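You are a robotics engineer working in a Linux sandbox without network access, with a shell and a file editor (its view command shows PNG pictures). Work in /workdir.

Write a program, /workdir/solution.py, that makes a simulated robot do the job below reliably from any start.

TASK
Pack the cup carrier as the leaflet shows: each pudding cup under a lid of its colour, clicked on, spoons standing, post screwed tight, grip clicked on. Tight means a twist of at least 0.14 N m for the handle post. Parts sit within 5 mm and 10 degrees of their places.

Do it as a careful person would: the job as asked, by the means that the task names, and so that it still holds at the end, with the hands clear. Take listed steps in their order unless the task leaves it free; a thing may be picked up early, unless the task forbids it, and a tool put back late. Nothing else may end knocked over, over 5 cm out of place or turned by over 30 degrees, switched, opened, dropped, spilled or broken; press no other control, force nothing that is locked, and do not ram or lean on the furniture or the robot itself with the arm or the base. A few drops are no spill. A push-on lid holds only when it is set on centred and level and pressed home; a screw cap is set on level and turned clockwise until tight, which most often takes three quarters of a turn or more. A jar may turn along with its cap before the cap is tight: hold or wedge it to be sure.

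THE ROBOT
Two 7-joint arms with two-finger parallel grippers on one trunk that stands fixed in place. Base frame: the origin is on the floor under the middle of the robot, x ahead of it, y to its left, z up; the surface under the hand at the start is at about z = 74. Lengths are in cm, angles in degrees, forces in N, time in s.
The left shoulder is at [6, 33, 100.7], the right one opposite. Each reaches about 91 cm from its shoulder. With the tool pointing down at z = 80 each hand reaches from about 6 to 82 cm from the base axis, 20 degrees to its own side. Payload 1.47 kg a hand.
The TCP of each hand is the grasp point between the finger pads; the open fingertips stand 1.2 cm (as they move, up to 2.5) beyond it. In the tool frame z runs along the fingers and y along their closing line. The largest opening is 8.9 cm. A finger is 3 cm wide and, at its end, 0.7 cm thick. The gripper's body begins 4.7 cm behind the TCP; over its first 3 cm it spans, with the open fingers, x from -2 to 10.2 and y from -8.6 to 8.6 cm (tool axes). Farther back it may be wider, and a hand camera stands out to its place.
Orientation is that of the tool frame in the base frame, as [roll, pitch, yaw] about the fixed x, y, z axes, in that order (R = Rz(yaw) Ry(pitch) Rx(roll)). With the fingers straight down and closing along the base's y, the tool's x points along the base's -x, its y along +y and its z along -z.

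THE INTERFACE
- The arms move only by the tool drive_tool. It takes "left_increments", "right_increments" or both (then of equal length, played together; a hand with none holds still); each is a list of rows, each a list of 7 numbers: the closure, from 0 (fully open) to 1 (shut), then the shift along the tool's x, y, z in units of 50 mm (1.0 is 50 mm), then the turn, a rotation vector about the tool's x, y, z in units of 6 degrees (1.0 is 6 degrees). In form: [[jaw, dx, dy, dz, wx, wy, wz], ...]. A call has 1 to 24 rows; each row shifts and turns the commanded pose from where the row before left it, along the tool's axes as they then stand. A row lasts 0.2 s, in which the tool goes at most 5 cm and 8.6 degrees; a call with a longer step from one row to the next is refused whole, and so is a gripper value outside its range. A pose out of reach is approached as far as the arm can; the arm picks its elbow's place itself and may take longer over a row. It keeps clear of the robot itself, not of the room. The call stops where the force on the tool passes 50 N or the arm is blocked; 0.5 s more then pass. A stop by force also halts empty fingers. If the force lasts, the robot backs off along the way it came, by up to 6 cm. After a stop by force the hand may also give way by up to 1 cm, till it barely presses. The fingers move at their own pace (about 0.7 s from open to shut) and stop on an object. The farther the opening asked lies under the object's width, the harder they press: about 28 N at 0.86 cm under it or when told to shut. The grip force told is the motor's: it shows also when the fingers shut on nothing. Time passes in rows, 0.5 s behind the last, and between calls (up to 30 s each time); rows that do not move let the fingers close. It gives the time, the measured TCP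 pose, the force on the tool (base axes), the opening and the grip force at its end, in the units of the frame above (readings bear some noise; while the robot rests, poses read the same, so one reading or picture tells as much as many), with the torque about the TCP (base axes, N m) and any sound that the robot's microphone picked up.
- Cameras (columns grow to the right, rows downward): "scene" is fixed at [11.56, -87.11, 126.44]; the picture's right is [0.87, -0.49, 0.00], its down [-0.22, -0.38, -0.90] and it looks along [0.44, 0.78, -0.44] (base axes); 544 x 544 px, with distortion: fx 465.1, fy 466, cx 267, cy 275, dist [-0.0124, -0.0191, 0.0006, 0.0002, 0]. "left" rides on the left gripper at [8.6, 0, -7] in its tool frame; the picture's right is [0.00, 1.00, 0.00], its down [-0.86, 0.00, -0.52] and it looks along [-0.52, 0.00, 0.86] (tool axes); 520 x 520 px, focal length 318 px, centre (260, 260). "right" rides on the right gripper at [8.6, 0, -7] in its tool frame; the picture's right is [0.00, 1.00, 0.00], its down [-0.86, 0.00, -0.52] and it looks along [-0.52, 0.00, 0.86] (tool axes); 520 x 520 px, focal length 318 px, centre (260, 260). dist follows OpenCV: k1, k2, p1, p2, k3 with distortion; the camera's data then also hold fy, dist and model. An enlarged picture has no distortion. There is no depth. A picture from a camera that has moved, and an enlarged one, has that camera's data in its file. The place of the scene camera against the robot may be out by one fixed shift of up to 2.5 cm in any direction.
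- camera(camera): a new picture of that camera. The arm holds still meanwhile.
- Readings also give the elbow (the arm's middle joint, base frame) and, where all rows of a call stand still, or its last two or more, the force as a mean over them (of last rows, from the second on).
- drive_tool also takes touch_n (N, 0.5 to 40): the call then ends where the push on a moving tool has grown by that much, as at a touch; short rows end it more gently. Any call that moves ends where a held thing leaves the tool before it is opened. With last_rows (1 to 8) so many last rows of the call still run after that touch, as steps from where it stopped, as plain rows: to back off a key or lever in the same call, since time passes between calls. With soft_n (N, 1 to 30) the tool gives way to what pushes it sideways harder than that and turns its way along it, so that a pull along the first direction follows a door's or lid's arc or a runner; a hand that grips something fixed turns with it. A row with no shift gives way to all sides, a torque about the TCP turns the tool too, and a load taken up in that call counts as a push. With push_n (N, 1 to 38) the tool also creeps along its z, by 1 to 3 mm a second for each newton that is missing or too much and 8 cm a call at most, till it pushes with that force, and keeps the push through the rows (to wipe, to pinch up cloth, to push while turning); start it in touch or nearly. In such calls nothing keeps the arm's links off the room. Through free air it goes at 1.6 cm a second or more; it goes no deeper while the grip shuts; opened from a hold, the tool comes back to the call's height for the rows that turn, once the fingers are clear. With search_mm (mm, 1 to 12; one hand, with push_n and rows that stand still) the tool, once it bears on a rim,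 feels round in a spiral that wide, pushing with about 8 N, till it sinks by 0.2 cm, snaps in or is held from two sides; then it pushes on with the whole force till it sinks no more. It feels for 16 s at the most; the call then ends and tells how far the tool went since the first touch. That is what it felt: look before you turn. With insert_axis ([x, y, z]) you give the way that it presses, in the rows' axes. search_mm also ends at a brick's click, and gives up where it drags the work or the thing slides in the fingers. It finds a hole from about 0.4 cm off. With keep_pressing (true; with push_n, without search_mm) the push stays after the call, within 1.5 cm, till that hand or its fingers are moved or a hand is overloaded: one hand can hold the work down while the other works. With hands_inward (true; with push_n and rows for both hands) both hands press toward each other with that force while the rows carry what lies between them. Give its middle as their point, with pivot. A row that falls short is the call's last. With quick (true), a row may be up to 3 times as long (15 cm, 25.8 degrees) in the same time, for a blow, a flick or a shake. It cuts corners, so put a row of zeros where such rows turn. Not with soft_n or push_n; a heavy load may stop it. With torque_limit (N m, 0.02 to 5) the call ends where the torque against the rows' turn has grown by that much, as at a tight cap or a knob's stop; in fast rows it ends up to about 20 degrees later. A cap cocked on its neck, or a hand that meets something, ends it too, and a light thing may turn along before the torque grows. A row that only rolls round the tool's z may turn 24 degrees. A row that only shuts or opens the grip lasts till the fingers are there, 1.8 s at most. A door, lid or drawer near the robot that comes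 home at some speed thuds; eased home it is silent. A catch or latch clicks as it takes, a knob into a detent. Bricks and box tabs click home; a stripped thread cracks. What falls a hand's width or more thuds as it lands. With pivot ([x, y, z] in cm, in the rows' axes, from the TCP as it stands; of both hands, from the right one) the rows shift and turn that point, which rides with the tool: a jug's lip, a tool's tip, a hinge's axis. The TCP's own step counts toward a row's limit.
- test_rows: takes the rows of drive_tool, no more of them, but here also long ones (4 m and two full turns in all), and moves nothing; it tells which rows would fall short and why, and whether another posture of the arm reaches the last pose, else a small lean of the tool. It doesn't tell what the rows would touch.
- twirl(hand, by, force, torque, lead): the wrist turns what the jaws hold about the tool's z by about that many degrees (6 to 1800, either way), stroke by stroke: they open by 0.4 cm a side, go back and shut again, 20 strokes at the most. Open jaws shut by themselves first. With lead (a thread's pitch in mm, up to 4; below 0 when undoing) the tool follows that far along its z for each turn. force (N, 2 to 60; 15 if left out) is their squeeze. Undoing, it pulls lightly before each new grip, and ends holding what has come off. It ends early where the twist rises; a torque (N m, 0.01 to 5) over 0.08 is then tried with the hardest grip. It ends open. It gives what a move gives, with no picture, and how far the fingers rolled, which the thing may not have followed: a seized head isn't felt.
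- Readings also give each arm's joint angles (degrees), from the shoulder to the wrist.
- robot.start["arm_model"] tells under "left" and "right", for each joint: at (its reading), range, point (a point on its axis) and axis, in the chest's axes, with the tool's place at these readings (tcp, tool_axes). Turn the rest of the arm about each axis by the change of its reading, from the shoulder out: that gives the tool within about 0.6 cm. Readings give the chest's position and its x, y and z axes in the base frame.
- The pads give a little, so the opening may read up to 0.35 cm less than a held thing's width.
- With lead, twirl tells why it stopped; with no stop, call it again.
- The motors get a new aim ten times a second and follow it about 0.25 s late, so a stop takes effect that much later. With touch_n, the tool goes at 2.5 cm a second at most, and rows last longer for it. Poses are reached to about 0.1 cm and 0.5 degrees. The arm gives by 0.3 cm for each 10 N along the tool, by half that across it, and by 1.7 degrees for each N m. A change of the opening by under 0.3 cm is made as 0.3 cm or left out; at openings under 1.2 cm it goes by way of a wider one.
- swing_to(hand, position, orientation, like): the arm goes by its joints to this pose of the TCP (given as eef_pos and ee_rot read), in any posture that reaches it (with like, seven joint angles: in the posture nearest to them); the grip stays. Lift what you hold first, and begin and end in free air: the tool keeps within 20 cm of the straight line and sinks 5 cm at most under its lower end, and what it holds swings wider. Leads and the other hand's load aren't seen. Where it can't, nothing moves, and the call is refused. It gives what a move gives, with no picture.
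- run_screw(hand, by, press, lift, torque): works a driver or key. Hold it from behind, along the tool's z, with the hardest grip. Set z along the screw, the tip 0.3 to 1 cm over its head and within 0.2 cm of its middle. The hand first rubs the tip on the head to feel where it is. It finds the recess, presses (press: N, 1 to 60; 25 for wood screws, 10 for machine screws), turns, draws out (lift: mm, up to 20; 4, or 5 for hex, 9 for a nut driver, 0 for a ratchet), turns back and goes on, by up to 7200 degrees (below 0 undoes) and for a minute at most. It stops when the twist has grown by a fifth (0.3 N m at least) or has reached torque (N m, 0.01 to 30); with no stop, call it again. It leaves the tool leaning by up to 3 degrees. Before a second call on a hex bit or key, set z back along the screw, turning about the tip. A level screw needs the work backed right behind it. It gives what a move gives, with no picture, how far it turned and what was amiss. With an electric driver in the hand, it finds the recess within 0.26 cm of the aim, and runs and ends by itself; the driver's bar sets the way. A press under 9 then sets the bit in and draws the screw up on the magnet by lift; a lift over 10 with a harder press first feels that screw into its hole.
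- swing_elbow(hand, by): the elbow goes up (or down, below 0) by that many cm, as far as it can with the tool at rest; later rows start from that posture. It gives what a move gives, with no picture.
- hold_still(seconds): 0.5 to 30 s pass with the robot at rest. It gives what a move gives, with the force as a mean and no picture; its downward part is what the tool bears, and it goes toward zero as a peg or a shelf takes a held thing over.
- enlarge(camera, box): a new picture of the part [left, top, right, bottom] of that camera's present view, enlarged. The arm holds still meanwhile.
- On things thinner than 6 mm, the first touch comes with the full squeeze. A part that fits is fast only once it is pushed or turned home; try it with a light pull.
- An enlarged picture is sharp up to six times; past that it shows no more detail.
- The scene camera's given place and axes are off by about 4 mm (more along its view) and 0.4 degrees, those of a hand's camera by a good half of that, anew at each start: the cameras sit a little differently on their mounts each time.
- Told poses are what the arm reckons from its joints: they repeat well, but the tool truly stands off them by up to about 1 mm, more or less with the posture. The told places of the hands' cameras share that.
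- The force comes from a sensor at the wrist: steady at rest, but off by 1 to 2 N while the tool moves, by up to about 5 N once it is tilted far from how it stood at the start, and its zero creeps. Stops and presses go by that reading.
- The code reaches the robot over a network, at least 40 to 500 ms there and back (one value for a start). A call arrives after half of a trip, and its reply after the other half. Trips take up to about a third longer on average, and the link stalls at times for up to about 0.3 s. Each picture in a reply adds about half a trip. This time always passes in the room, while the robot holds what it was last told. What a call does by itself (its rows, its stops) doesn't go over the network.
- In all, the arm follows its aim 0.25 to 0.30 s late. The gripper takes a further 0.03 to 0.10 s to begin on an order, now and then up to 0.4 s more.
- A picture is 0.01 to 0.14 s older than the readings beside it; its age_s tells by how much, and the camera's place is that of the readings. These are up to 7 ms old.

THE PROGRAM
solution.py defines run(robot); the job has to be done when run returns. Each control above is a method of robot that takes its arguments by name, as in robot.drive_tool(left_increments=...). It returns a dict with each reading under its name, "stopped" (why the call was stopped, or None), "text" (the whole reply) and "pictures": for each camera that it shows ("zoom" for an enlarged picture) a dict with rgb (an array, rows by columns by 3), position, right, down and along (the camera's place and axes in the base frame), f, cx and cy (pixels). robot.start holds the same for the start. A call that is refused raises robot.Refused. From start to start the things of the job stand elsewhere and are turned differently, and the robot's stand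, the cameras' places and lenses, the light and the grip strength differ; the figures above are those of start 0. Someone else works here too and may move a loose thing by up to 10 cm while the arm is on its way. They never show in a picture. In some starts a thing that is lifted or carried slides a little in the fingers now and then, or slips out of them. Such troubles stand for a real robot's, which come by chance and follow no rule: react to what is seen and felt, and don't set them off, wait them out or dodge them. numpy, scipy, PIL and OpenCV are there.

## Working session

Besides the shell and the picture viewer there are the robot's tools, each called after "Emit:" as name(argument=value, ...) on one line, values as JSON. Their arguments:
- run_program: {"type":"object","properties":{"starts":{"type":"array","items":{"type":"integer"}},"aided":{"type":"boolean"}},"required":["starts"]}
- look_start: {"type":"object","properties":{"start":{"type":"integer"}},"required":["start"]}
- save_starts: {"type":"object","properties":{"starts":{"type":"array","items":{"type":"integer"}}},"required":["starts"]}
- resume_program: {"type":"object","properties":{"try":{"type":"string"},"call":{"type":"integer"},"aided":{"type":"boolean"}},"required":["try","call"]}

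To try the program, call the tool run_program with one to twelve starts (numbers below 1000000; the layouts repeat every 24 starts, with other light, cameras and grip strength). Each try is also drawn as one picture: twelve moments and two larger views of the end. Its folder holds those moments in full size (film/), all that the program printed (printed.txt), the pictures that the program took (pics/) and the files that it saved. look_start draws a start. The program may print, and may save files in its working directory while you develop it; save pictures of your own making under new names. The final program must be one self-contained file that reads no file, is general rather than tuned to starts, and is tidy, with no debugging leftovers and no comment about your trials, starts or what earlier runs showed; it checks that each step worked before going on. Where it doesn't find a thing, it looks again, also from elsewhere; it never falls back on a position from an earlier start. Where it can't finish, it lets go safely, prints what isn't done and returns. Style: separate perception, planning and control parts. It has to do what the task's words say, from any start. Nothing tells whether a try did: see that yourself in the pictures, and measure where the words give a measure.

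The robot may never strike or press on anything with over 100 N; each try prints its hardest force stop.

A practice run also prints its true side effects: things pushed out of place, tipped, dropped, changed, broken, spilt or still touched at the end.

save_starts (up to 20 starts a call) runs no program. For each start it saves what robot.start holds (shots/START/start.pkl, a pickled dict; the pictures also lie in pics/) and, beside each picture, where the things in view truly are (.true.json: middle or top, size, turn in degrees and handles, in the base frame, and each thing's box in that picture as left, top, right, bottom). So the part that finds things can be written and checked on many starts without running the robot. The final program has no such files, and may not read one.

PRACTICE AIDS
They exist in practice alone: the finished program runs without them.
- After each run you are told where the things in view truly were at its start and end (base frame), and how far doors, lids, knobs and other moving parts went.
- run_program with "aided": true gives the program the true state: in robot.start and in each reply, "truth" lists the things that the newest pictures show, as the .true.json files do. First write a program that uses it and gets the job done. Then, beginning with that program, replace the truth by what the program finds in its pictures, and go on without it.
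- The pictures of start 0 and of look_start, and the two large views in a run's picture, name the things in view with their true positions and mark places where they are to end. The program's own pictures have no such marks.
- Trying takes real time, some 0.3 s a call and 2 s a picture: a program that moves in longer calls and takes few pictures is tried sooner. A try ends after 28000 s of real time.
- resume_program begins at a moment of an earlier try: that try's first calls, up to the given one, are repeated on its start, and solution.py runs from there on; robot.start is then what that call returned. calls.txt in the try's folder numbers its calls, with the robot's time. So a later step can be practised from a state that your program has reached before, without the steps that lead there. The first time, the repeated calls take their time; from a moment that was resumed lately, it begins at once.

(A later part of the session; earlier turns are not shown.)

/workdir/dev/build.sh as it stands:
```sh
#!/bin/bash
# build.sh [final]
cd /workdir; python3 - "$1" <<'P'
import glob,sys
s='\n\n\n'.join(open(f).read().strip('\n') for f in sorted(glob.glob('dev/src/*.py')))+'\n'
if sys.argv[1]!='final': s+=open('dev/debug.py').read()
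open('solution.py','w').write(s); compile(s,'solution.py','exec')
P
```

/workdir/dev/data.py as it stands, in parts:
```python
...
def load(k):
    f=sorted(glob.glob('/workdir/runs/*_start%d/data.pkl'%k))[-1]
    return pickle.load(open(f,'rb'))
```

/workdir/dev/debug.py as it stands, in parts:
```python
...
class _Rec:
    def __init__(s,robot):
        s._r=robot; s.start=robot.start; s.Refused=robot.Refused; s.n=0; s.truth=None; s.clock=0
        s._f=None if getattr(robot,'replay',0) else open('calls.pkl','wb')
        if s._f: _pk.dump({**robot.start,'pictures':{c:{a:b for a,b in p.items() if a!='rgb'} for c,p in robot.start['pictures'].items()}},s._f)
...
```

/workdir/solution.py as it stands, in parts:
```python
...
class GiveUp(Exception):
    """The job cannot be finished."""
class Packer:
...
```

Emit:
run_program(starts=[0,1,2,3,4,5,6,7,8,9,10,11], aided=true)

```text
start 0: the program ran to its end; ended at 893 s after 513 calls; force stops 0; side effects: none; picture: runs/015_start0/film.png
truly, at the start (base frame, cm): yellow pudding cup middle [49.9, 9.4, 78.1], turned -87.0 degrees; teal sundae spoon middle [70.0, 29.0, 81.1], turned -90.0 degrees; pink pudding cup middle [60.7, 13.2, 78.1], turned -120.0 degrees; teal sundae spoon middle [70.0, 24.7, 81.1], turned -90.0 degrees; brown pudding cup middle [44.0, 18.1, 78.1], turned -85.0 degrees; teal sundae spoon middle [70.0, 20.4, 81.1], turned -90.0 degrees; brown pudding cup middle [74.9, 30.6, 78.1], turned 15.0 degrees; teal sundae spoon middle [70.0, 16.1, 81.1], turned -90.0 degrees; yellow pudding cup middle [58.9, 24.3, 78.1], turned 56.0 degrees; teal sundae spoon middle [70.0, 11.8, 81.1], turned -90.0 degrees; pink pudding cup middle [45.0, -4.3, 78.1], turned 88.0 degrees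; teal sundae spoon middle [70.0, 7.5, 81.1], turned -90.0 degrees; yellow cup lid middle [58.5, -26.5, 76.4], turned -90.0 degrees; pink cup lid middle [44.4, -35.7, 76.4], turned -67.0 degrees; brown cup lid middle [76.3, -42.4, 76.4], turned 27.0 degrees; brown cup lid middle [56.6, -48.6, 76.1], turned -178.0 degrees
truly, at the end (base frame, cm): teal sundae spoon middle [55.9, -24.5, 76.4], turned -25.0 degrees; pink pudding cup middle [56.5, -8.0, 78.9], turned -91.0 degrees; brown pudding cup middle [56.6, -16.0, 78.9], turned -128.0 degrees; teal sundae spoon middle [53.8, -4.0, 81.9], turned -90.0 degrees; teal sundae spoon middle [53.8, -12.0, 81.9], turned -90.0 degrees; yellow pudding cup middle [56.6, 0.0, 78.9], turned -90.0 degrees; teal sundae spoon middle [61.1, 4.3, 81.9], turned -103.0 degrees; pink pudding cup middle [65.6, -15.9, 78.9], turned -91.0 degrees; teal sundae spoon middle [68.3, -12.0, 81.9], turned -90.0 degrees; yellow cup lid middle [56.6, 0.0, 81.6], turned -90.0 degrees; pink cup lid middle [65.6, -15.9, 81.6], turned -66.0 degrees; brown cup lid middle [56.6, -16.0, 81.6], turned -14.0 degrees; pink cup lid middle [56.5, -8.0, 81.6], turned 19.0 degrees; handle post middle [70.0, -28.0, 81.3], turned -90.0 degrees; carrying grip middle [60.6, -39.6, 77.1], turned -23.0 degrees
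Stopped: the carrier is nowhere to be seen. Not done: spoon at [0.0, -12.2]; post at [0.0, 0.0]; grip at [0.0, 0.0].

start 1: the program ran to its end; ended at 789 s after 451 calls; force stops 0; side effects: none; picture: runs/015_start1/film.png
truly, at the start (base frame, cm): yellow pudding cup middle [57.3, 23.6, 78.1], turned -84.0 degrees; teal sundae spoon middle [75.0, 34.0, 81.1], turned -90.0 degrees; pink pudding cup middle [56.1, 16.0, 78.1], turned 122.0 degrees; teal sundae spoon middle [75.0, 29.7, 81.1], turned -90.0 degrees; brown pudding cup middle [55.5, 34.8, 78.1], turned 168.0 degrees; teal sundae spoon middle [75.0, 25.4, 81.1], turned -90.0 degrees; brown pudding cup middle [86.3, 31.8, 76.2], turned 82.0 degrees; teal sundae spoon middle [75.0, 21.1, 81.1], turned -90.0 degrees; yellow pudding cup middle [68.0, 33.1, 78.1], turned 135.0 degrees; teal sundae spoon middle [75.0, 16.8, 81.1], turned -90.0 degrees; pink pudding cup middle [50.0, 7.8, 78.1], turned 72.0 degrees; teal sundae spoon middle [75.0, 12.5, 81.1], turned -90.0 degrees; yellow cup lid middle [63.5, -21.5, 76.4], turned -90.0 degrees; pink cup lid middle [54.0, -30.2, 76.4], turned -90.0 degrees; brown cup lid middle [63.5, -38.9, 76.4], turned -90.0 degrees; brown cup lid middle [55.4, -23.1, 76.4], turned 95.0 degrees
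truly, at the end (base frame, cm): yellow pudding cup middle [70.6, -3.0, 78.9], turned -89.0 degrees; teal sundae spoon middle [66.0, 9.3, 81.9], turned -105.0 degrees; pink pudding cup middle [70.6, -11.0, 78.9], turned -89.0 degrees; teal sundae spoon middle [57.7, -18.3, 76.0], turned -101.0 degrees; brown pudding cup middle [70.4, 5.1, 78.9], turned -92.0 degrees; teal sundae spoon middle [75.0, 25.4, 81.1], turned -90.0 degrees; brown pudding cup middle [61.5, -10.9, 78.9], turned -85.0 degrees; teal sundae spoon middle [58.7, 1.0, 81.9], turned -90.0 degrees; yellow pudding cup middle [61.5, 4.9, 78.9], turned -91.0 degrees; teal sundae spoon middle [58.7, -7.0, 81.9], turned -90.0 degrees; pink pudding cup middle [61.5, -3.1, 78.9], turned -92.0 degrees; teal sundae spoon middle [73.3, 1.1, 81.9], turned -90.0 degrees; yellow cup lid middle [61.5, 4.9, 81.6], turned -90.0 degrees; pink cup lid middle [70.6, -11.0, 81.6], turned -90.0 degrees; brown cup lid middle [61.5, -10.9, 81.6], turned -91.0 degrees; brown cup lid middle [70.4, 5.1, 81.6], turned -161.0 degrees
Stopped: the carrier is nowhere to be seen. Not done: spoon at [7.29, -4.0]; spoon at [0.0, -12.2]; post at [0.0, 0.0]; grip at [0.0, 0.0].

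start 2: the program ran to its end; ended at 949 s after 501 calls; force stops 0; side effects: none; picture: runs/015_start2/film.png
truly, at the start (base frame, cm): yellow pudding cup middle [46.6, 36.8, 78.1], turned -78.0 degrees; teal sundae spoon middle [70.0, 39.0, 81.1], turned -90.0 degrees; pink pudding cup middle [61.0, 25.9, 78.1], turned 93.0 degrees; teal sundae spoon middle [70.0, 34.7, 81.1], turned -90.0 degrees; brown pudding cup middle [75.0, 39.2, 78.1], turned 4.0 degrees; teal sundae spoon middle [70.0, 30.4, 81.1], turned -90.0 degrees; brown pudding cup middle [46.2, 12.3, 78.1], turned 70.0 degrees; teal sundae spoon middle [70.0, 26.1, 81.1], turned -90.0 degrees; yellow pudding cup middle [61.8, 40.9, 78.1], turned 26.0 degrees; teal sundae spoon middle [70.0, 21.8, 81.1], turned -90.0 degrees; pink pudding cup middle [49.9, 26.2, 78.1], turned 77.0 degrees; teal sundae spoon middle [70.0, 17.5, 81.1], turned -90.0 degrees; yellow cup lid middle [62.3, -16.6, 76.4], turned -91.0 degrees; pink cup lid middle [44.3, -21.1, 76.4], turned 139.0 degrees; brown cup lid middle [58.0, -38.7, 76.1], turned -155.0 degrees; brown cup lid middle [70.5, -28.1, 76.4], turned -165.0 degrees
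truly, at the end (base frame, cm): yellow pudding cup middle [56.6, 10.1, 78.9], turned -92.0 degrees; teal sundae spoon middle [68.2, -1.9, 81.9], turned -90.0 degrees; pink pudding cup middle [56.4, 2.0, 78.9], turned -91.0 degrees; teal sundae spoon middle [68.3, 6.1, 81.9], turned -90.0 degrees; brown pudding cup middle [56.5, -6.0, 78.9], turned -96.0 degrees; teal sundae spoon middle [61.0, 14.4, 81.9], turned -90.0 degrees; brown pudding cup middle [65.4, 10.2, 78.9], turned -91.0 degrees; teal sundae spoon middle [53.7, 6.1, 81.9], turned -90.0 degrees; yellow pudding cup middle [65.5, 2.1, 78.9], turned -90.0 degrees; teal sundae spoon middle [53.4, -1.7, 82.0], turned -104.0 degrees; pink pudding cup middle [65.5, -5.8, 78.9], turned -89.0 degrees; teal sundae spoon middle [60.9, -9.8, 82.0], turned -90.0 degrees; yellow cup lid middle [56.6, 10.1, 81.6], turned -60.0 degrees; pink cup lid middle [56.4, 2.0, 81.6], turned 140.0 degrees; brown cup lid middle [65.4, 10.2, 81.6], turned 13.0 degrees; brown cup lid middle [56.5, -6.0, 81.6], turned -164.0 degrees
The carrier is packed.

start 3: the program ran to its end; ended at 877 s after 496 calls; force stops 0; side effects: none; picture: runs/015_start3/film.png
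truly, at the start (base frame, cm): yellow pudding cup middle [54.0, 19.0, 78.1], turned -90.0 degrees; teal sundae spoon middle [75.0, 29.0, 81.1], turned -90.0 degrees; pink pudding cup middle [62.0, 10.3, 78.1], turned -114.0 degrees; teal sundae spoon middle [75.0, 24.7, 81.1], turned -90.0 degrees; brown pudding cup middle [51.9, 36.6, 76.2], turned 12.0 degrees; teal sundae spoon middle [75.0, 20.4, 81.1], turned -90.0 degrees; brown pudding cup middle [85.2, 21.7, 76.2], turned -91.0 degrees; teal sundae spoon middle [75.0, 16.1, 81.1], turned -90.0 degrees; yellow pudding cup middle [65.1, 23.0, 78.1], turned -145.0 degrees; teal sundae spoon middle [75.0, 11.8, 81.1], turned -90.0 degrees; pink pudding cup middle [52.5, 5.3, 78.1], turned -119.0 degrees; teal sundae spoon middle [75.0, 7.5, 81.1], turned -90.0 degrees; yellow cup lid middle [49.3, -3.7, 76.4], turned -92.0 degrees; pink cup lid middle [65.2, -45.6, 76.4], turned 154.0 degrees; brown cup lid middle [53.0, -43.9, 76.4], turned 125.0 degrees; brown cup lid middle [82.2, -44.7, 76.1], turned -24.0 degrees
truly, at the end (base frame, cm): yellow pudding cup middle [70.5, -8.0, 78.9], turned -93.0 degrees; teal sundae spoon middle [75.0, 29.0, 81.1], turned -90.0 degrees; pink pudding cup middle [61.5, -8.0, 78.9], turned -88.0 degrees; teal sundae spoon middle [75.0, 24.7, 81.1], turned -90.0 degrees; brown pudding cup middle [61.6, -15.9, 78.9], turned 69.0 degrees; teal sundae spoon middle [75.0, 20.4, 81.1], turned -90.0 degrees; brown pudding cup middle [85.2, 21.7, 76.2], turned -91.0 degrees; teal sundae spoon middle [75.0, 16.1, 81.1], turned -90.0 degrees; yellow pudding cup middle [61.6, 0.0, 78.9], turned -90.0 degrees; teal sundae spoon middle [75.0, 11.8, 81.1], turned -90.0 degrees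; pink pudding cup middle [70.7, -16.0, 78.9], turned -90.0 degrees; teal sundae spoon middle [75.0, 7.5, 81.1], turned -90.0 degrees; yellow cup lid middle [49.3, -3.7, 76.4], turned -92.0 degrees; pink cup lid middle [65.2, -45.6, 76.4], turned 154.0 degrees; brown cup lid middle [53.0, -43.9, 76.4], turned 125.0 degrees; brown cup lid middle [82.2, -44.7, 76.1], turned -24.0 degrees
Stopped: too much went wrong. Not done: brown cup at [4.5, 8.0]; brown lid at [4.5, 8.0]; yellow lid at [4.5, 0.0]; pink lid at [4.5, -8.0]; yellow lid at [-4.5, 8.0]; pink lid at [-4.5, 0.0]; brown l

start 4: the program ran to its end; ended at 1483 s after 866 calls; force stops 1, the hardest at 92 N; side effects: none; picture: runs/015_start4/film.png
truly, at the start (base frame, cm): yellow pudding cup middle [64.9, 14.1, 78.1], turned 179.0 degrees; teal sundae spoon middle [70.0, 24.0, 81.1], turned -90.0 degrees; pink pudding cup middle [44.4, -2.6, 78.1], turned 102.0 degrees; teal sundae spoon middle [70.0, 19.7, 81.1], turned -90.0 degrees; brown pudding cup middle [44.2, 23.1, 78.1], turned 55.0 degrees; teal sundae spoon middle [70.0, 15.4, 81.1], turned -90.0 degrees; brown pudding cup middle [65.6, 26.9, 78.1], turned -85.0 degrees; teal sundae spoon middle [70.0, 11.1, 81.1], turned -90.0 degrees; yellow pudding cup middle [75.4, 26.2, 78.1], turned 137.0 degrees; teal sundae spoon middle [70.0, 6.8, 81.1], turned -90.0 degrees; pink pudding cup middle [46.3, -14.0, 78.1], turned -135.0 degrees; teal sundae spoon middle [70.0, 2.5, 81.1], turned -90.0 degrees; yellow cup lid middle [73.7, -39.7, 76.4], turned 141.0 degrees; pink cup lid middle [47.1, -43.2, 76.4], turned 162.0 degrees; brown cup lid middle [60.9, -43.7, 76.4], turned 178.0 degrees; brown cup lid middle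 [44.9, -52.1, 76.2], turned 156.0 degrees
truly, at the end (base frame, cm): yellow pudding cup middle [56.6, -5.0, 78.9], turned -90.0 degrees; teal sundae spoon middle [61.0, -0.8, 81.9], turned -90.0 degrees; pink pudding cup middle [56.5, -13.1, 78.9], turned -93.0 degrees; teal sundae spoon middle [68.3, -9.0, 81.9], turned -90.0 degrees; brown pudding cup middle [65.5, -5.0, 78.9], turned -97.0 degrees; teal sundae spoon middle [53.7, -17.0, 81.9], turned -90.0 degrees; brown pudding cup middle [56.6, -21.0, 78.9], turned 76.0 degrees; teal sundae spoon middle [68.5, 12.9, 76.0], turned -80.0 degrees; yellow pudding cup middle [65.5, -13.0, 78.9], turned -96.0 degrees; teal sundae spoon middle [53.7, -9.0, 81.9], turned -90.0 degrees; pink pudding cup middle [65.6, -21.0, 78.9], turned -92.0 degrees; teal sundae spoon middle [68.3, -17.0, 81.9], turned -91.0 degrees; yellow cup lid middle [56.6, -5.0, 81.6], turned 21.0 degrees; pink cup lid middle [56.5, -13.1, 81.6], turned 161.0 degrees; brown cup lid middle [65.5, -5.0, 81.6], turned -174.0 degrees; brown cup lid middle [56.6, -21.0, 81.6], turned -159.0 degrees
Stopped: too much went wrong. Not done: spoon at [0.0, -12.2]; post at [0.0, 0.0]; grip at [0.0, 0.0].

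start 5: the program ran to its end; ended at 465 s after 248 calls; force stops 0; side effects: cc cup2 is still touched; picture: runs/015_start5/film.png
truly, at the start (base frame, cm): yellow pudding cup middle [80.9, 34.0, 76.3], turned 88.0 degrees; teal sundae spoon middle [70.0, 39.0, 81.1], turned -90.0 degrees; pink pudding cup middle [64.5, 21.3, 78.1], turned -13.0 degrees; teal sundae spoon middle [70.0, 34.7, 81.1], turned -90.0 degrees; brown pudding cup middle [46.2, 39.9, 78.1], turned 85.0 degrees; teal sundae spoon middle [70.0, 30.4, 81.1], turned -90.0 degrees; brown pudding cup middle [54.0, 29.2, 78.1], turned -36.0 degrees; teal sundae spoon middle [70.0, 26.1, 81.1], turned -90.0 degrees; yellow pudding cup middle [56.6, 37.8, 78.1], turned -53.0 degrees; teal sundae spoon middle [70.0, 21.8, 81.1], turned -90.0 degrees; pink pudding cup middle [65.2, 29.6, 78.1], turned 94.0 degrees; teal sundae spoon middle [70.0, 17.5, 81.1], turned -90.0 degrees; yellow cup lid middle [64.0, -23.4, 76.4], turned -168.0 degrees; pink cup lid middle [44.3, -37.1, 76.1], turned 174.0 degrees; brown cup lid middle [74.1, -33.8, 76.4], turned 163.0 degrees; brown cup lid middle [48.9, -17.2, 76.4], turned 121.0 degrees
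truly, at the end (base frame, cm): yellow pudding cup middle [80.9, 34.0, 76.3], turned 88.0 degrees; teal sundae spoon middle [70.0, 39.0, 81.1], turned -90.0 degrees; pink pudding cup middle [61.2, -0.6, 79.4], turned -84.0 degrees; teal sundae spoon middle [70.0, 34.7, 81.1], turned -90.0 degrees; brown pudding cup middle [38.0, 45.0, 101.6], turned -21.0 degrees; teal sundae spoon middle [70.0, 30.4, 81.1], turned -90.0 degrees; brown pudding cup middle [51.6, 22.0, 78.1], turned -14.0 degrees; teal sundae spoon middle [70.0, 26.1, 81.1], turned -90.0 degrees; yellow pudding cup middle [56.5, 9.9, 78.9], turned -86.0 degrees; teal sundae spoon middle [70.0, 21.8, 81.1], turned -90.0 degrees; pink pudding cup middle [65.2, 29.6, 78.1], turned 94.0 degrees; teal sundae spoon middle [70.0, 17.5, 81.1], turned -90.0 degrees; yellow cup lid middle [64.0, -23.4, 76.4], turned -168.0 degrees; pink cup lid middle [44.3, -37.1, 76.1], turned 174.0 degrees; brown cup lid middle [48.9, -17.2, 76.4], turned 121.0 degrees; yellow cup lid middle [42.8, -1.0, 76.1], turned -52.0 degrees
Stopped: too much went wrong. Not done: brown cup at [4.5, 8.0]; yellow cup at [4.5, 0.0]; pink cup at [4.5, -8.0]; pink cup at [-4.5, 0.0]; brown cup at [-4.5, -8.0]; brown lid at [4.5, 8.0]; yellow 
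While withdrawing: the left arm fell short.

start 6: the program ran to its end; ended at 2513 s after 1823 calls; force stops 0; side effects: none; picture: runs/015_start6/film.png
truly, at the start (base frame, cm): yellow pudding cup middle [64.3, 31.1, 78.1], turned -156.0 degrees; teal sundae spoon middle [75.0, 29.0, 81.1], turned -90.0 degrees; pink pudding cup middle [49.6, 2.2, 78.1], turned 64.0 degrees; teal sundae spoon middle [75.0, 24.7, 81.1], turned -90.0 degrees; brown pudding cup middle [53.1, 22.4, 78.1], turned -174.0 degrees; teal sundae spoon middle [75.0, 20.4, 81.1], turned -90.0 degrees; brown pudding cup middle [66.3, 17.2, 78.1], turned 105.0 degrees; teal sundae spoon middle [75.0, 16.1, 81.1], turned -90.0 degrees; yellow pudding cup middle [87.3, 24.2, 76.3], turned 101.0 degrees; teal sundae spoon middle [75.0, 11.8, 81.1], turned -90.0 degrees; pink pudding cup middle [57.2, 13.5, 78.1], turned 38.0 degrees; teal sundae spoon middle [75.0, 7.5, 81.1], turned -90.0 degrees; yellow cup lid middle [50.8, -17.0, 76.4], turned 62.0 degrees; pink cup lid middle [57.5, -34.9, 76.4], turned -35.0 degrees; brown cup lid middle [62.0, -44.1, 76.4], turned -164.0 degrees; brown cup lid middle [51.2, -25.8, 76.4], turned -105.0 degrees
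truly, at the end (base frame, cm): yellow pudding cup middle [61.4, 0.0, 78.9], turned -86.0 degrees; teal sundae spoon middle [66.0, 4.2, 81.9], turned -90.0 degrees; pink pudding cup middle [61.5, -7.9, 78.9], turned -86.0 degrees; teal sundae spoon middle [75.4, 16.2, 81.1], turned -169.0 degrees; brown pudding cup middle [70.5, 0.0, 78.9], turned -85.0 degrees; teal sundae spoon middle [73.3, -12.0, 81.9], turned -90.0 degrees; brown pudding cup middle [61.6, -16.0, 78.9], turned -96.0 degrees; teal sundae spoon middle [58.8, -11.9, 81.9], turned -89.0 degrees; yellow pudding cup middle [70.4, -8.0, 78.9], turned -93.0 degrees; teal sundae spoon middle [58.8, -3.9, 81.9], turned -90.0 degrees; pink pudding cup middle [70.5, -16.0, 78.9], turned -90.0 degrees; teal sundae spoon middle [73.3, -3.9, 81.9], turned -89.0 degrees; yellow cup lid middle [70.4, -8.0, 81.6], turned 62.0 degrees; pink cup lid middle [61.5, -7.9, 81.6], turned -34.0 degrees; brown cup lid middle [61.6, -16.0, 81.6], turned -164.0 degrees; brown cup lid middle [70.5, 0.0, 81.6], turned -165.0 degrees
Stopped: too much went wrong. Not done: spoon at [0.0, -12.2]; post at [0.0, 0.0]; grip at [0.0, 0.0].

start 7: the program ran to its end; ended at 1096 s after 665 calls; force stops 0; side effects: none; picture: runs/015_start7/film.png
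truly, at the start (base frame, cm): yellow pudding cup middle [59.8, 1.8, 78.1], turned 167.0 degrees; teal sundae spoon middle [70.0, 19.0, 81.1], turned -90.0 degrees; pink pudding cup middle [80.8, 20.8, 76.2], turned 87.0 degrees; teal sundae spoon middle [70.0, 14.7, 81.1], turned -90.0 degrees; brown pudding cup middle [50.7, 13.8, 78.1], turned -52.0 degrees; teal sundae spoon middle [70.0, 10.4, 81.1], turned -90.0 degrees; brown pudding cup middle [58.5, 9.0, 78.1], turned -90.0 degrees; teal sundae spoon middle [70.0, 6.1, 81.1], turned -90.0 degrees; yellow pudding cup middle [59.5, 21.0, 78.1], turned -134.0 degrees; teal sundae spoon middle [70.0, 1.8, 81.1], turned -90.0 degrees; pink pudding cup middle [45.4, 0.7, 78.1], turned 124.0 degrees; teal sundae spoon middle [70.0, -2.5, 81.1], turned -90.0 degrees; yellow cup lid middle [58.5, -36.5, 76.4], turned -90.0 degrees; pink cup lid middle [59.5, -45.4, 76.4], turned 93.0 degrees; brown cup lid middle [73.0, -58.6, 76.1], turned 108.0 degrees; brown cup lid middle [47.2, -46.7, 76.4], turned -114.0 degrees
truly, at the end (base frame, cm): yellow pudding cup middle [56.6, -10.0, 78.9], turned -91.0 degrees; teal sundae spoon middle [63.3, -13.9, 76.8], turned -107.0 degrees; pink pudding cup middle [56.5, -17.9, 78.9], turned -89.0 degrees; teal sundae spoon middle [53.8, -22.0, 81.9], turned -90.0 degrees; brown pudding cup middle [56.5, -26.0, 78.9], turned -93.0 degrees; teal sundae spoon middle [68.3, -13.9, 81.9], turned -90.0 degrees; brown pudding cup middle [65.5, -10.0, 78.9], turned -91.0 degrees; teal sundae spoon middle [53.7, -14.0, 81.9], turned -90.0 degrees; yellow pudding cup middle [65.6, -17.9, 78.9], turned -91.0 degrees; teal sundae spoon middle [61.0, -5.8, 81.9], turned -90.0 degrees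; pink pudding cup middle [65.5, -26.1, 78.9], turned -88.0 degrees; teal sundae spoon middle [68.4, -21.9, 81.9], turned -75.0 degrees; yellow cup lid middle [56.6, -10.0, 81.6], turned -90.0 degrees; pink cup lid middle [56.5, -17.9, 81.6], turned 93.0 degrees; brown cup lid middle [56.5, -26.0, 81.6], turned -149.0 degrees; brown cup lid middle [65.5, -10.0, 81.6], turned -114.0 degrees
Stopped: too much went wrong. Not done: spoon at [0.0, -12.2]; post at [0.0, 0.0]; grip at [0.0, 0.0].

start 8: the program ran to its end; ended at 1447 s after 660 calls; force stops 0; side effects: none; picture: runs/015_start8/film.png
truly, at the start (base frame, cm): yellow pudding cup middle [51.9, -8.6, 78.1], turned -169.0 degrees; teal sundae spoon middle [75.0, 29.0, 81.1], turned -90.0 degrees; pink pudding cup middle [70.2, 26.9, 78.1], turned 95.0 degrees; teal sundae spoon middle [75.0, 24.7, 81.1], turned -90.0 degrees; brown pudding cup middle [54.0, 27.5, 78.1], turned -90.0 degrees; teal sundae spoon middle [75.0, 20.4, 81.1], turned -90.0 degrees; brown pudding cup middle [65.0, 19.9, 78.1], turned 85.0 degrees; teal sundae spoon middle [75.0, 16.1, 81.1], turned -90.0 degrees; yellow pudding cup middle [63.5, 27.5, 78.1], turned -90.0 degrees; teal sundae spoon middle [75.0, 11.8, 81.1], turned -90.0 degrees; pink pudding cup middle [51.9, 13.2, 78.1], turned -10.0 degrees; teal sundae spoon middle [75.0, 7.5, 81.1], turned -90.0 degrees; yellow cup lid middle [78.3, -34.4, 76.4], turned -110.0 degrees; pink cup lid middle [47.7, -36.3, 76.1], turned 84.0 degrees; brown cup lid middle [62.0, -43.0, 76.4], turned 0.0 degrees; brown cup lid middle [65.2, -31.7, 76.4], turned -172.0 degrees
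truly, at the end (base frame, cm): yellow pudding cup middle [70.5, -7.9, 78.9], turned -97.0 degrees; teal sundae spoon middle [75.0, 29.0, 81.1], turned -90.0 degrees; pink pudding cup middle [70.6, -16.0, 78.9], turned -91.0 degrees; teal sundae spoon middle [75.0, 24.7, 81.1], turned -90.0 degrees; brown pudding cup middle [61.5, -15.9, 78.9], turned -92.0 degrees; teal sundae spoon middle [75.0, 20.4, 81.1], turned -90.0 degrees; brown pudding cup middle [70.6, 0.0, 78.9], turned -87.0 degrees; teal sundae spoon middle [75.0, 16.1, 81.1], turned -90.0 degrees; yellow pudding cup middle [61.6, 0.0, 78.9], turned -93.0 degrees; teal sundae spoon middle [75.0, 11.8, 81.1], turned -90.0 degrees; pink pudding cup middle [61.5, -8.0, 78.9], turned -90.0 degrees; teal sundae spoon middle [75.0, 7.5, 81.1], turned -90.0 degrees; yellow cup lid middle [66.1, -3.2, 77.2], turned 37.0 degrees; pink cup lid middle [61.5, -8.0, 81.6], turned 161.0 degrees; brown cup lid middle [70.6, 0.0, 81.6], turned 105.0 degrees; brown cup lid middle [61.5, -15.9, 81.6], turned -172.0 degrees
Stopped: too much went wrong. Not done: yellow lid at [4.5, 0.0]; spoon at [7.29, -4.0]; spoon at [0.0, -12.2]; spoon at [-7.29, -4.0]; spoon at [7.29, 4.0]; spoon at [-7.29, 4.0]; spoon at [0.0, 12.2

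start 9: the program ran to its end; ended at 1198 s after 726 calls; force stops 0; side effects: none; picture: runs/015_start9/film.png
truly, at the start (base frame, cm): yellow pudding cup middle [49.6, 19.3, 78.1], turned -17.0 degrees; teal sundae spoon middle [75.0, 29.0, 81.1], turned -90.0 degrees; pink pudding cup middle [63.5, 10.5, 78.1], turned -90.0 degrees; teal sundae spoon middle [75.0, 24.7, 81.1], turned -90.0 degrees; brown pudding cup middle [51.3, 30.5, 78.1], turned 37.0 degrees; teal sundae spoon middle [75.0, 20.4, 81.1], turned -90.0 degrees; brown pudding cup middle [53.3, 11.2, 78.1], turned 150.0 degrees; teal sundae spoon middle [75.0, 16.1, 81.1], turned -90.0 degrees; yellow pudding cup middle [60.8, 28.8, 78.1], turned 170.0 degrees; teal sundae spoon middle [75.0, 11.8, 81.1], turned -90.0 degrees; pink pudding cup middle [50.9, -1.3, 78.1], turned -140.0 degrees; teal sundae spoon middle [75.0, 7.5, 81.1], turned -90.0 degrees; yellow cup lid middle [53.1, -25.4, 76.4], turned -178.0 degrees; pink cup lid middle [54.0, -35.2, 76.4], turned -90.0 degrees; brown cup lid middle [63.5, -43.9, 76.4], turned -90.0 degrees; brown cup lid middle [52.0, -46.6, 76.4], turned -91.0 degrees
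truly, at the end (base frame, cm): yellow pudding cup middle [70.5, -7.9, 78.9], turned -88.0 degrees; teal sundae spoon middle [65.9, 4.5, 82.0], turned -89.0 degrees; pink pudding cup middle [61.6, -8.0, 78.9], turned -90.0 degrees; teal sundae spoon middle [66.0, -20.1, 81.9], turned -99.0 degrees; brown pudding cup middle [70.5, 0.0, 78.9], turned -99.0 degrees; teal sundae spoon middle [73.3, -11.9, 81.9], turned -90.0 degrees; brown pudding cup middle [61.5, -16.0, 78.9], turned -90.0 degrees; teal sundae spoon middle [58.7, -3.9, 81.9], turned -90.0 degrees; yellow pudding cup middle [61.6, 0.0, 78.9], turned -93.0 degrees; teal sundae spoon middle [58.7, -12.0, 81.9], turned -90.0 degrees; pink pudding cup middle [70.6, -15.9, 78.9], turned -92.0 degrees; teal sundae spoon middle [73.3, -4.0, 81.9], turned -90.0 degrees; yellow cup lid middle [61.6, 0.0, 81.6], turned -178.0 degrees; pink cup lid middle [61.6, -8.0, 81.6], turned -90.0 degrees; brown cup lid middle [70.5, 0.0, 81.6], turned -150.0 degrees; brown cup lid middle [61.5, -16.0, 81.6], turned -46.0 degrees
The carrier is packed.

start 10: the program ran to its end; ended at 136 s after 58 calls; force stops 0; side effects: none; picture: runs/015_start10/film.png
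truly, at the start (base frame, cm): yellow pudding cup middle [68.0, 17.1, 78.1], turned 2.0 degrees; teal sundae spoon middle [75.0, 34.0, 81.1], turned -90.0 degrees; pink pudding cup middle [49.8, 4.7, 78.1], turned 117.0 degrees; teal sundae spoon middle [75.0, 29.7, 81.1], turned -90.0 degrees; brown pudding cup middle [51.4, 23.6, 78.1], turned 45.0 degrees; teal sundae spoon middle [75.0, 25.4, 81.1], turned -90.0 degrees; brown pudding cup middle [60.6, 25.4, 78.1], turned -11.0 degrees; teal sundae spoon middle [75.0, 21.1, 81.1], turned -90.0 degrees; yellow pudding cup middle [86.3, 34.8, 76.3], turned -100.0 degrees; teal sundae spoon middle [75.0, 16.8, 81.1], turned -90.0 degrees; pink pudding cup middle [57.3, 35.3, 78.1], turned -163.0 degrees; teal sundae spoon middle [75.0, 12.5, 81.1], turned -90.0 degrees; yellow cup lid middle [52.9, -31.1, 76.4], turned 103.0 degrees; pink cup lid middle [47.8, -11.4, 76.1], turned -112.0 degrees; brown cup lid middle [62.5, -23.3, 76.4], turned 8.0 degrees; brown cup lid middle [73.3, -44.1, 76.0], turned -109.0 degrees
truly, at the end (base frame, cm): yellow pudding cup middle [68.0, 17.1, 78.1], turned 2.0 degrees; teal sundae spoon middle [75.0, 34.0, 81.1], turned -90.0 degrees; pink pudding cup middle [49.8, 4.7, 78.1], turned 117.0 degrees; teal sundae spoon middle [75.0, 29.7, 81.1], turned -90.0 degrees; brown pudding cup middle [51.4, 23.6, 78.1], turned 45.0 degrees; teal sundae spoon middle [75.0, 25.4, 81.1], turned -90.0 degrees; brown pudding cup middle [60.6, 25.4, 78.1], turned -11.0 degrees; teal sundae spoon middle [75.0, 21.1, 81.1], turned -90.0 degrees; yellow pudding cup middle [86.3, 34.8, 76.3], turned -100.0 degrees; pink pudding cup middle [57.3, 35.3, 78.1], turned -163.0 degrees; teal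 sundae spoon middle [75.0, 12.5, 81.1], turned -90.0 degrees; yellow cup lid middle [52.9, -31.1, 76.4], turned 103.0 degrees; pink cup lid middle [47.8, -11.4, 76.1], turned -112.0 degrees; brown cup lid middle [62.5, -23.3, 76.4], turned 8.0 degrees; brown cup lid middle [73.3, -44.1, 76.0], turned -109.0 degrees; yellow cup lid middle [47.9, -20.3, 76.2], turned -17.0 degrees
Stopped: the left arm fell short. Not done: brown cup at [4.5, 8.0]; yellow cup at [4.5, 0.0]; pink cup at [4.5, -8.0]; yellow cup at [-4.5, 8.0]; pink cup at [-4.5, 0.0]; brown cup at [-4.5, -8.0]; b

start 11: the program ran to its end; ended at 709 s after 333 calls; force stops 0; side effects: none; picture: runs/015_start11/film.png
truly, at the start (base frame, cm): yellow pudding cup middle [49.4, 19.5, 78.1], turned 80.0 degrees; teal sundae spoon middle [75.0, 29.0, 81.1], turned -90.0 degrees; pink pudding cup middle [51.8, -8.4, 78.1], turned 37.0 degrees; teal sundae spoon middle [75.0, 24.7, 81.1], turned -90.0 degrees; brown pudding cup middle [59.9, 37.5, 76.3], turned 0.0 degrees; teal sundae spoon middle [75.0, 20.4, 81.1], turned -90.0 degrees; brown pudding cup middle [61.1, 19.7, 78.1], turned -107.0 degrees; teal sundae spoon middle [75.0, 16.1, 81.1], turned -90.0 degrees; yellow pudding cup middle [51.7, 0.9, 78.1], turned -20.0 degrees; teal sundae spoon middle [75.0, 11.8, 81.1], turned -90.0 degrees; pink pudding cup middle [55.0, 11.9, 78.1], turned -105.0 degrees; teal sundae spoon middle [75.0, 7.5, 81.1], turned -90.0 degrees; yellow cup lid middle [79.9, -35.6, 76.4], turned -172.0 degrees; pink cup lid middle [55.0, -33.2, 76.4], turned -112.0 degrees; brown cup lid middle [65.3, -44.9, 76.4], turned 70.0 degrees; brown cup lid middle [55.2, -46.3, 76.4], turned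 50.0 degrees
truly, at the end (base frame, cm): yellow pudding cup middle [61.5, 0.0, 78.9], turned -88.0 degrees; teal sundae spoon middle [75.0, 29.0, 81.1], turned -90.0 degrees; pink pudding cup middle [61.6, -8.1, 78.9], turned -89.0 degrees; teal sundae spoon middle [75.0, 24.7, 81.1], turned -90.0 degrees; brown pudding cup middle [66.3, 13.5, 78.1], turned -61.0 degrees; teal sundae spoon middle [75.0, 20.4, 81.1], turned -90.0 degrees; brown pudding cup middle [61.6, -16.1, 78.9], turned -82.0 degrees; teal sundae spoon middle [75.0, 16.1, 81.1], turned -90.0 degrees; yellow pudding cup middle [70.5, -8.0, 78.9], turned -94.0 degrees; teal sundae spoon middle [75.0, 11.8, 81.1], turned -90.0 degrees; pink pudding cup middle [70.5, -15.9, 78.9], turned -89.0 degrees; teal sundae spoon middle [75.0, 7.5, 81.1], turned -90.0 degrees; yellow cup lid middle [79.9, -35.6, 76.4], turned -172.0 degrees; pink cup lid middle [55.0, -33.2, 76.4], turned -112.0 degrees; brown cup lid middle [65.3, -44.9, 76.4], turned 70.0 degrees; brown cup lid middle [55.2, -46.3, 76.4], turned 50.0 degrees
Stopped: too much went wrong. Not done: brown cup at [4.5, 8.0]; brown lid at [4.5, 8.0]; yellow lid at [4.5, 0.0]; pink lid at [4.5, -8.0]; yellow lid at [-4.5, 8.0]; pink lid at [-4.5, 0.0]; brown l
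```

```bash
cd /workdir/runs; ls 015_start0; for k in 0 1 2 3 4 5 6 7 8 9 10 11; do echo "== $k"; grep -E "PRINT|CRASH|END" 015_start$k/log.txt | sed 's/PRINT Looking again: //; s/Not done.*//' | awk '{n=$1; $1=""; if($0==p){c++}else{if(p!="")printf "%s%s%s |",m,p,(c>1?" x"c:""); p=$0;m=n;c=1}} END{print m p}' | cut -c1-700; done
```

```text
calls.txt
film
film.png
log.txt
pics
printed.txt
solution.py
== 0
502 PRINT Stopped: the carrier is nowhere to be seen. |513 END clock 892.9 real 1521 cpu 39
== 1
440 PRINT Stopped: the carrier is nowhere to be seen. |451 END clock 789.1 real 1401 cpu 45
== 2
500 PRINT The carrier is packed. |501 END clock 948.7 real 1709 cpu 30
== 3
226 no way is seen to bring the next cup to its seat. x11 |495 PRINT Stopped: too much went wrong. |496 END clock 877.2 real 1293 cpu 66
== 4
211 the brown cup is not where it was. |246 the brown cup slipped from the fingers. |281 the left arm fell short. |522 the brown lid does not go down into its place. |589 the left arm fell short. |590 the spoon slipped from the fingers. |623 the left arm fell short. |728 no way is seen to bring the next spoon to its seat. x2 |777 the left arm fell short. x9 |865 PRINT Stopped: too much went wrong. |866 END clock 1482.5 real 2150 cpu 75
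== 5
86 the left arm fell short. |136 the pink cup did not stay where it was put. |175 the left arm fell short. x13 |246 PRINT Stopped: too much went wrong. |247 PRINT While withdrawing: the left arm fell short. |248 END clock 465.4 real 775 cpu 45
== 6
183 the left arm fell short. x7 |586 the right arm fell short. |1192 the spoon slipped from the fingers. |1822 PRINT Stopped: too much went wrong. |1823 END clock 2513.3 real 3727 cpu 202
== 7
179 the yellow cup slipped from the fingers. |468 the spoon slipped from the fingers. |513 no way is seen to bring the next spoon to its seat. x3 |587 the left arm fell short. x8 |664 PRINT Stopped: too much went wrong. |665 END clock 1096.2 real 1700 cpu 50
== 8
117 the yellow cup slipped from the fingers. |211 the pink cup slipped from the fingers. |300 the yellow lid slipped from the fingers. |409 no way is seen to bring the next lid to its seat. x11 |659 PRINT Stopped: too much went wrong. |660 END clock 1446.5 real 2288 cpu 444
== 9
270 the right arm fell short. |539 the spoon does not go down into its place. x2 |725 PRINT The carrier is packed. |726 END clock 1198.4 real 2033 cpu 54
== 10
57 PRINT Stopped: the left arm fell short. |58 END clock 135.4 real 254 cpu 16
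== 11
156 the brown cup is not where it was. x4 |322 the left arm fell short. x11 |332 PRINT Stopped: too much went wrong. |333 END clock 709.0 real 1049 cpu 35
```

```bash
cd /workdir/runs; cat 015_start10/printed.txt | cut -c1-300; ls -la 015_start10 008_start0 013_start0 | head -40; ls 015_start10/pics | head -12; ls 015_start6/pics | wc -l; grep -c camera 015_start6/calls.txt; cat 015_start10/log.txt | cut -c1-330; grep -n "pkl" ../dev/collect_solution.py ../dev/xh.py
```

```text
Stopped: the left arm fell short. Not done: brown cup at [4.5, 8.0]; yellow cup at [4.5, 0.0]; pink cup at [4.5, -8.0]; yellow cup at [-4.5, 8.0]; pink cup at [-4.5, 0.0]; brown cup at [-4.5, -8.0]; b
008_start0:
total 12852
drwxr-xr-x  4 agent agent     4096 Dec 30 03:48 .
drwxr-xr-x 38 agent agent     4096 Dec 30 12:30 ..
-rw-r--r--  1 agent agent      509 Jan  1  1970 calls.txt
-rw-r--r--  1 agent agent 12286623 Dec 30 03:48 data.pkl
drwxr-xr-x  2 agent agent     4096 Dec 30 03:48 film
-rw-r--r--  1 agent agent   835226 Jan  1  1970 film.png
-rw-r--r--  1 agent agent     2459 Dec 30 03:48 log.txt
drwxr-xr-x  2 agent agent     4096 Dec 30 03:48 pics
-rw-r--r--  1 agent agent        0 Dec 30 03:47 printed.txt
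-rw-r--r--  1 agent agent    10881 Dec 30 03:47 solution.py

013_start0:
total 972
drwxr-xr-x  4 agent agent   4096 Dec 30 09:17 .
drwxr-xr-x 38 agent agent   4096 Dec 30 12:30 ..
-rw-r--r--  1 agent agent   5562 Jan  1  1970 calls.txt
drwxr-xr-x  2 agent agent   4096 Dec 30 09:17 film
-rw-r--r--  1 agent agent 952387 Jan  1  1970 film.png
-rw-r--r--  1 agent agent   2559 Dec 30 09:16 log.txt
drwxr-xr-x  2 agent agent   4096 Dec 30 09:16 pics
-rw-r--r--  1 agent agent      0 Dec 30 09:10 printed.txt
-rw-r--r--  1 agent agent  12274 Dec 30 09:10 solution.py

015_start10:
total 1156
drwxr-xr-x  4 agent agent    4096 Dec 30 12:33 .
drwxr-xr-x 38 agent agent    4096 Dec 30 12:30 ..
-rw-r--r--  1 agent agent    1123 Jan  1  1970 calls.txt
drwxr-xr-x  2 agent agent    4096 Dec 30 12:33 film
-rw-r--r--  1 agent agent 1046397 Jan  1  1970 film.png
-rw-r--r--  1 agent agent    1094 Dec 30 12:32 log.txt
drwxr-xr-x  2 agent agent    4096 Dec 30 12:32 pics
-rw-r--r--  1 agent agent     201 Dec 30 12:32 printed.txt
-rw-r--r--  1 agent agent  105731 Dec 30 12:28 solution.py
000_left.json
000_left.png
000_right.json
000_right.png
000_scene.json
000_scene.png
007_right.json
007_right.png
014_right.json
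014_right.png
017_right.json
017_right.png
818
406
   7   feel short 1.47 lateral [-0.05 -0.09] F [-0.2  0.   0.4]
  46 calibrated [66.03 -2.96 75.59] y-0.1 (array([-0.1 ,  0.17,  0.04]), array([-0.09,  0.3 , -0.16])) (array([-0.09, -0.26,  0.18]), array([-0.47, -0.39,  0.23]))
  50   forget pink lid[ 47.9 -11.3  76.1] t32 y-0 s0.98 LYING
  54   forget yellow lid[ 48.  -20.3  76.2] t36 y-0 s1.00 LYING
  57     ! left hand out of reach, approached as far as the arm can: row 18 (row 18: joint 1 at its end (1 is at the shoulder); short by 0.6 cm and 3.0 degrees)
  57 PRINT Stopped: the left arm fell short. Not done: brown cup at [4.5, 8.0]; yellow cup at [4.5, 0.0]; pink cup at [4.5, -8.0]; yellow cup at [-4.5, 8.0]; pink cup at [-4.5, 0.0]; brown cup at [-4.5, -8.0]; brown lid at [4.5, 8.0]; yellow lid at [4.5, 0.0]; pink lid at [4.5, -8.0]; yellow lid at [-4.5, 8.0]; pink lid at [-4.5
  58 END clock 135.4 real 254 cpu 16
../dev/collect_solution.py:253:    pickle.dump(dict(shots=L.shots+R.shots,start=robot.start),open('data.pkl','wb'))
../dev/xh.py:42:ARM0=pickle.load(open('/workdir/shots/0/start.pkl','rb'))
```

```bash
cd /workdir/runs; sed -i "s/getattr(robot,'replay',0)/('replay' in _G)/g" ../dev/debug.py; for k in 4 5 6 7 9 11; do echo "== $k"; grep -E "out of reach" 015_start$k/log.txt | sed 's/hand out of reach, approached as far as the arm can//; s/(1 is at the shoulder)//g' | cut -c1-170 | awk 'NR<=5'; done; python3 -c "
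import pickle;s=pickle.load(open('/workdir/shots/0/start.pkl','rb'));import numpy as np;np.set_printoptions(precision=3,suppress=True)
for side in ('left','right'):
    m=s['arm_model'][side]; print(side,m['at'],m['range'])
m=s['arm_model']['left'];print(np.c_[m['point'],m['axis']],m['tcp'])"; sed -n 30,75p ../dev/xh.py | cut -c1-220
```

```text
== 4
 281     ! left : row 11 (row 11: joint 1 at its end ; short by 1.0 cm and 0.0 degrees)
 589     ! left : row 8 (row 8: joint 1 at its end ; short by 0.7 cm and 0.0 degrees)
 623     ! left : row 10 (row 10: joint 1 at its end ; short by 0.3 cm and 5.0 degrees)
 777     ! left : row 6 (row 6: the arm would meet the other arm; short by 2.9 cm and 0.0 degrees)
 788     ! left : row 6 (row 6: the arm would meet the other arm; short by 2.9 cm and 0.0 degrees)
== 5
  86     ! left : row 13 (row 13: joint 1 at its end ; short by 0.3 cm and 1.0 degrees)
 175     ! left : row 2 (row 2: joint 1, 6 at its end ; short by 1.8 cm and 0.0 degrees)
 176     ! left : row 2 (row 2: joint 1, 6 at its end ; short by 1.3 cm and 0.0 degrees)
 236     ! left : row 6 (row 6: joint 1, 6 at its end ; short by 1.6 cm and 8.0 degrees)
 237     ! left : row 6 (row 6: joint 6, 7 at its end ; short by 2.8 cm and 6.0 degrees)
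== 6
 183     ! left : row 2 (row 2: joint 1 at its end ; short by 2.4 cm and 0.0 degrees)
 184     ! left : row 1 (row 1: joint 1 at its end ; short by 1.2 cm and 0.0 degrees)
 185     ! left : row 1 (row 1: joint 1 at its end ; short by 1.5 cm and 0.0 degrees)
 186     ! left : row 1 (row 1: joint 1 at its end ; short by 0.5 cm and 0.0 degrees)
 273     ! left : row 9 (row 9: joint 1 at its end ; short by 0.4 cm and 3.0 degrees)
== 7
 587     ! left : row 6 (row 6: the arm would meet the other arm; short by 2.8 cm and 0.0 degrees)
 598     ! left : row 6 (row 6: the arm would meet the other arm; short by 2.7 cm and 0.0 degrees)
 609     ! left : row 6 (row 6: the arm would meet the other arm; short by 2.8 cm and 0.0 degrees)
 620     ! left : row 6 (row 6: the arm would meet the other arm; short by 2.7 cm and 0.0 degrees)
 631     ! left : row 6 (row 6: the arm would meet the other arm; short by 2.7 cm and 0.0 degrees)
== 9
 270     ! right : row 1 (row 1: the arm is stretched; short by 1.0 cm and 0.0 degrees)
== 11
 322     ! left : row 5 (row 5: the arm is stretched; short by 0.3 cm and 5.0 degrees)
 323     ! left : row 10 (row 10: joint 7 at its end ; short by 1.7 cm and 5.0 degrees)
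 324     ! left : row 1 (row 1: joint 7 at its end ; short by 1.8 cm and 5.0 degrees)
 325     ! left : row 1 (row 1: joint 7 at its end ; short by 2.3 cm and 7.0 degrees)
 326     ! left : row 1 (row 1: joint 7 at its end ; short by 2.3 cm and 7.0 degrees)
left [-39.93, -14.78, -3.15, 124.81, -0.84, 69.95, 137.31] [[-175.0, 175.0], [-116.0, 118.0], [-175.0, 175.0], [-3.0, 181.0], [-175.0, 175.0], [-95.0, 178.0], [-175.0, 175.0]]
right [78.76, -33.79, -44.64, 119.08, -23.14, 86.63, -139.33] [[-175.0, 175.0], [-116.0, 118.0], [-175.0, 175.0], [-3.0, 181.0], [-175.0, 175.0], [-95.0, 178.0], [-175.0, 175.0]]
[[ 6.    33.     0.     0.     0.    -1.   ]
 [ 6.    33.     0.    -0.642  0.767  0.   ]
 [ 0.27  28.2   28.33   0.196  0.164 -0.967]
 [ 3.97  31.68  29.67  -0.682  0.732 -0.014]
 [29.5   55.37  25.21  -0.691 -0.637  0.343]
 [29.5   55.37  25.21  -0.678  0.735 -0.   ]
 [35.09  60.52  15.5   -0.     0.     1.   ]] [35.09, 60.52, 0.53]
        r=s.robot.drive_tool(**{s.side+'_increments':[[s.jaw,0,0,0,0,0,0]]*n},**k);s.read(r);s.say(tag,r)
        if k: s.aim=Pose(s.pose.p,s.aim.R)
        return r
    def fine(s,T):
        s.go(T,quiet=True)
        for i in range(2):
            e=T.p-s.pose.p
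            if np.linalg.norm(e[:2])<.05:break
            s.go(s.aim.moved(e*.8),quiet=True)
    def shot(s): return s.robot.camera(camera=s.side)
    def call(s,name,**k):
        r=getattr(s.robot,name)(hand=s.side,**k);s.read(r);s.aim=s.pose;s.say(name,r);return r
ARM0=pickle.load(open('/workdir/shots/0/start.pkl','rb'))
def tr(r,name,near=None):
    ts=[t for t in r.get('truth') or [] if name in t['name']]
    if near is not None: ts=sorted(ts,key=lambda t:np.linalg.norm(np.array(t['centre'][:2])-near[:2]))[:1]
    for t in ts: print('   truth',t['name'],t['centre'],t['yaw'],t['tilt'])
    return ts[0] if ts else None

def at(x,y,tipz,w,h=0): return tool_pose([x,y,tipz+fingertip(w)],h)
B=75.6
```

```bash
cd /workdir/dev; ./build.sh; cat >> ../solution.py <<'E'
def _stop(s): raise GiveUp('enough')
Packer.next_move=_stop
E
```

```text
(no output)
```

Emit:
run_program(starts=[10], aided=true)

```text
start 10: the program ran to its end; ended at 135 s after 58 calls; force stops 0; side effects: none; picture: runs/016_start10/film.png
truly, at the start (base frame, cm): yellow pudding cup middle [68.0, 17.1, 78.1], turned 2.0 degrees; teal sundae spoon middle [75.0, 34.0, 81.1], turned -90.0 degrees; pink pudding cup middle [49.8, 4.7, 78.1], turned 117.0 degrees; teal sundae spoon middle [75.0, 29.7, 81.1], turned -90.0 degrees; brown pudding cup middle [51.4, 23.6, 78.1], turned 45.0 degrees; teal sundae spoon middle [75.0, 25.4, 81.1], turned -90.0 degrees; brown pudding cup middle [60.6, 25.4, 78.1], turned -11.0 degrees; teal sundae spoon middle [75.0, 21.1, 81.1], turned -90.0 degrees; yellow pudding cup middle [86.3, 34.8, 76.3], turned -100.0 degrees; teal sundae spoon middle [75.0, 16.8, 81.1], turned -90.0 degrees; pink pudding cup middle [57.3, 35.3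, 78.1], turned -163.0 degrees; teal sundae spoon middle [75.0, 12.5, 81.1], turned -90.0 degrees; yellow cup lid middle [52.9, -31.1, 76.4], turned 103.0 degrees; pink cup lid middle [47.8, -11.4, 76.1], turned -112.0 degrees; brown cup lid middle [62.5, -23.3, 76.4], turned 8.0 degrees; brown cup lid middle [73.3, -44.1, 76.0], turned -109.0 degrees
truly, at the end (base frame, cm): yellow pudding cup middle [68.0, 17.1, 78.1], turned 2.0 degrees; teal sundae spoon middle [75.0, 34.0, 81.1], turned -90.0 degrees; pink pudding cup middle [49.8, 4.7, 78.1], turned 117.0 degrees; teal sundae spoon middle [75.0, 29.7, 81.1], turned -90.0 degrees; brown pudding cup middle [51.4, 23.6, 78.1], turned 45.0 degrees; teal sundae spoon middle [75.0, 25.4, 81.1], turned -90.0 degrees; brown pudding cup middle [60.6, 25.4, 78.1], turned -11.0 degrees; teal sundae spoon middle [75.0, 21.1, 81.1], turned -90.0 degrees; yellow pudding cup middle [86.3, 34.8, 76.3], turned -100.0 degrees; pink pudding cup middle [57.3, 35.3, 78.1], turned -163.0 degrees; teal sundae spoon middle [75.0, 12.5, 81.1], turned -90.0 degrees; yellow cup lid middle [52.9, -31.1, 76.4], turned 103.0 degrees; pink cup lid middle [47.8, -11.4, 76.1], turned -112.0 degrees; brown cup lid middle [62.5, -23.3, 76.4], turned 8.0 degrees; brown cup lid middle [73.3, -44.1, 76.0], turned -109.0 degrees; yellow cup lid middle [47.9, -20.3, 76.2], turned -17.0 degrees
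Stopped: the left arm fell short. Not done: brown cup at [4.5, 8.0]; yellow cup at [4.5, 0.0]; pink cup at [4.5, -8.0]; yellow cup at [-4.5, 8.0]; pink cup at [-4.5, 0.0]; brown cup at [-4.5, -8.0]; b
```

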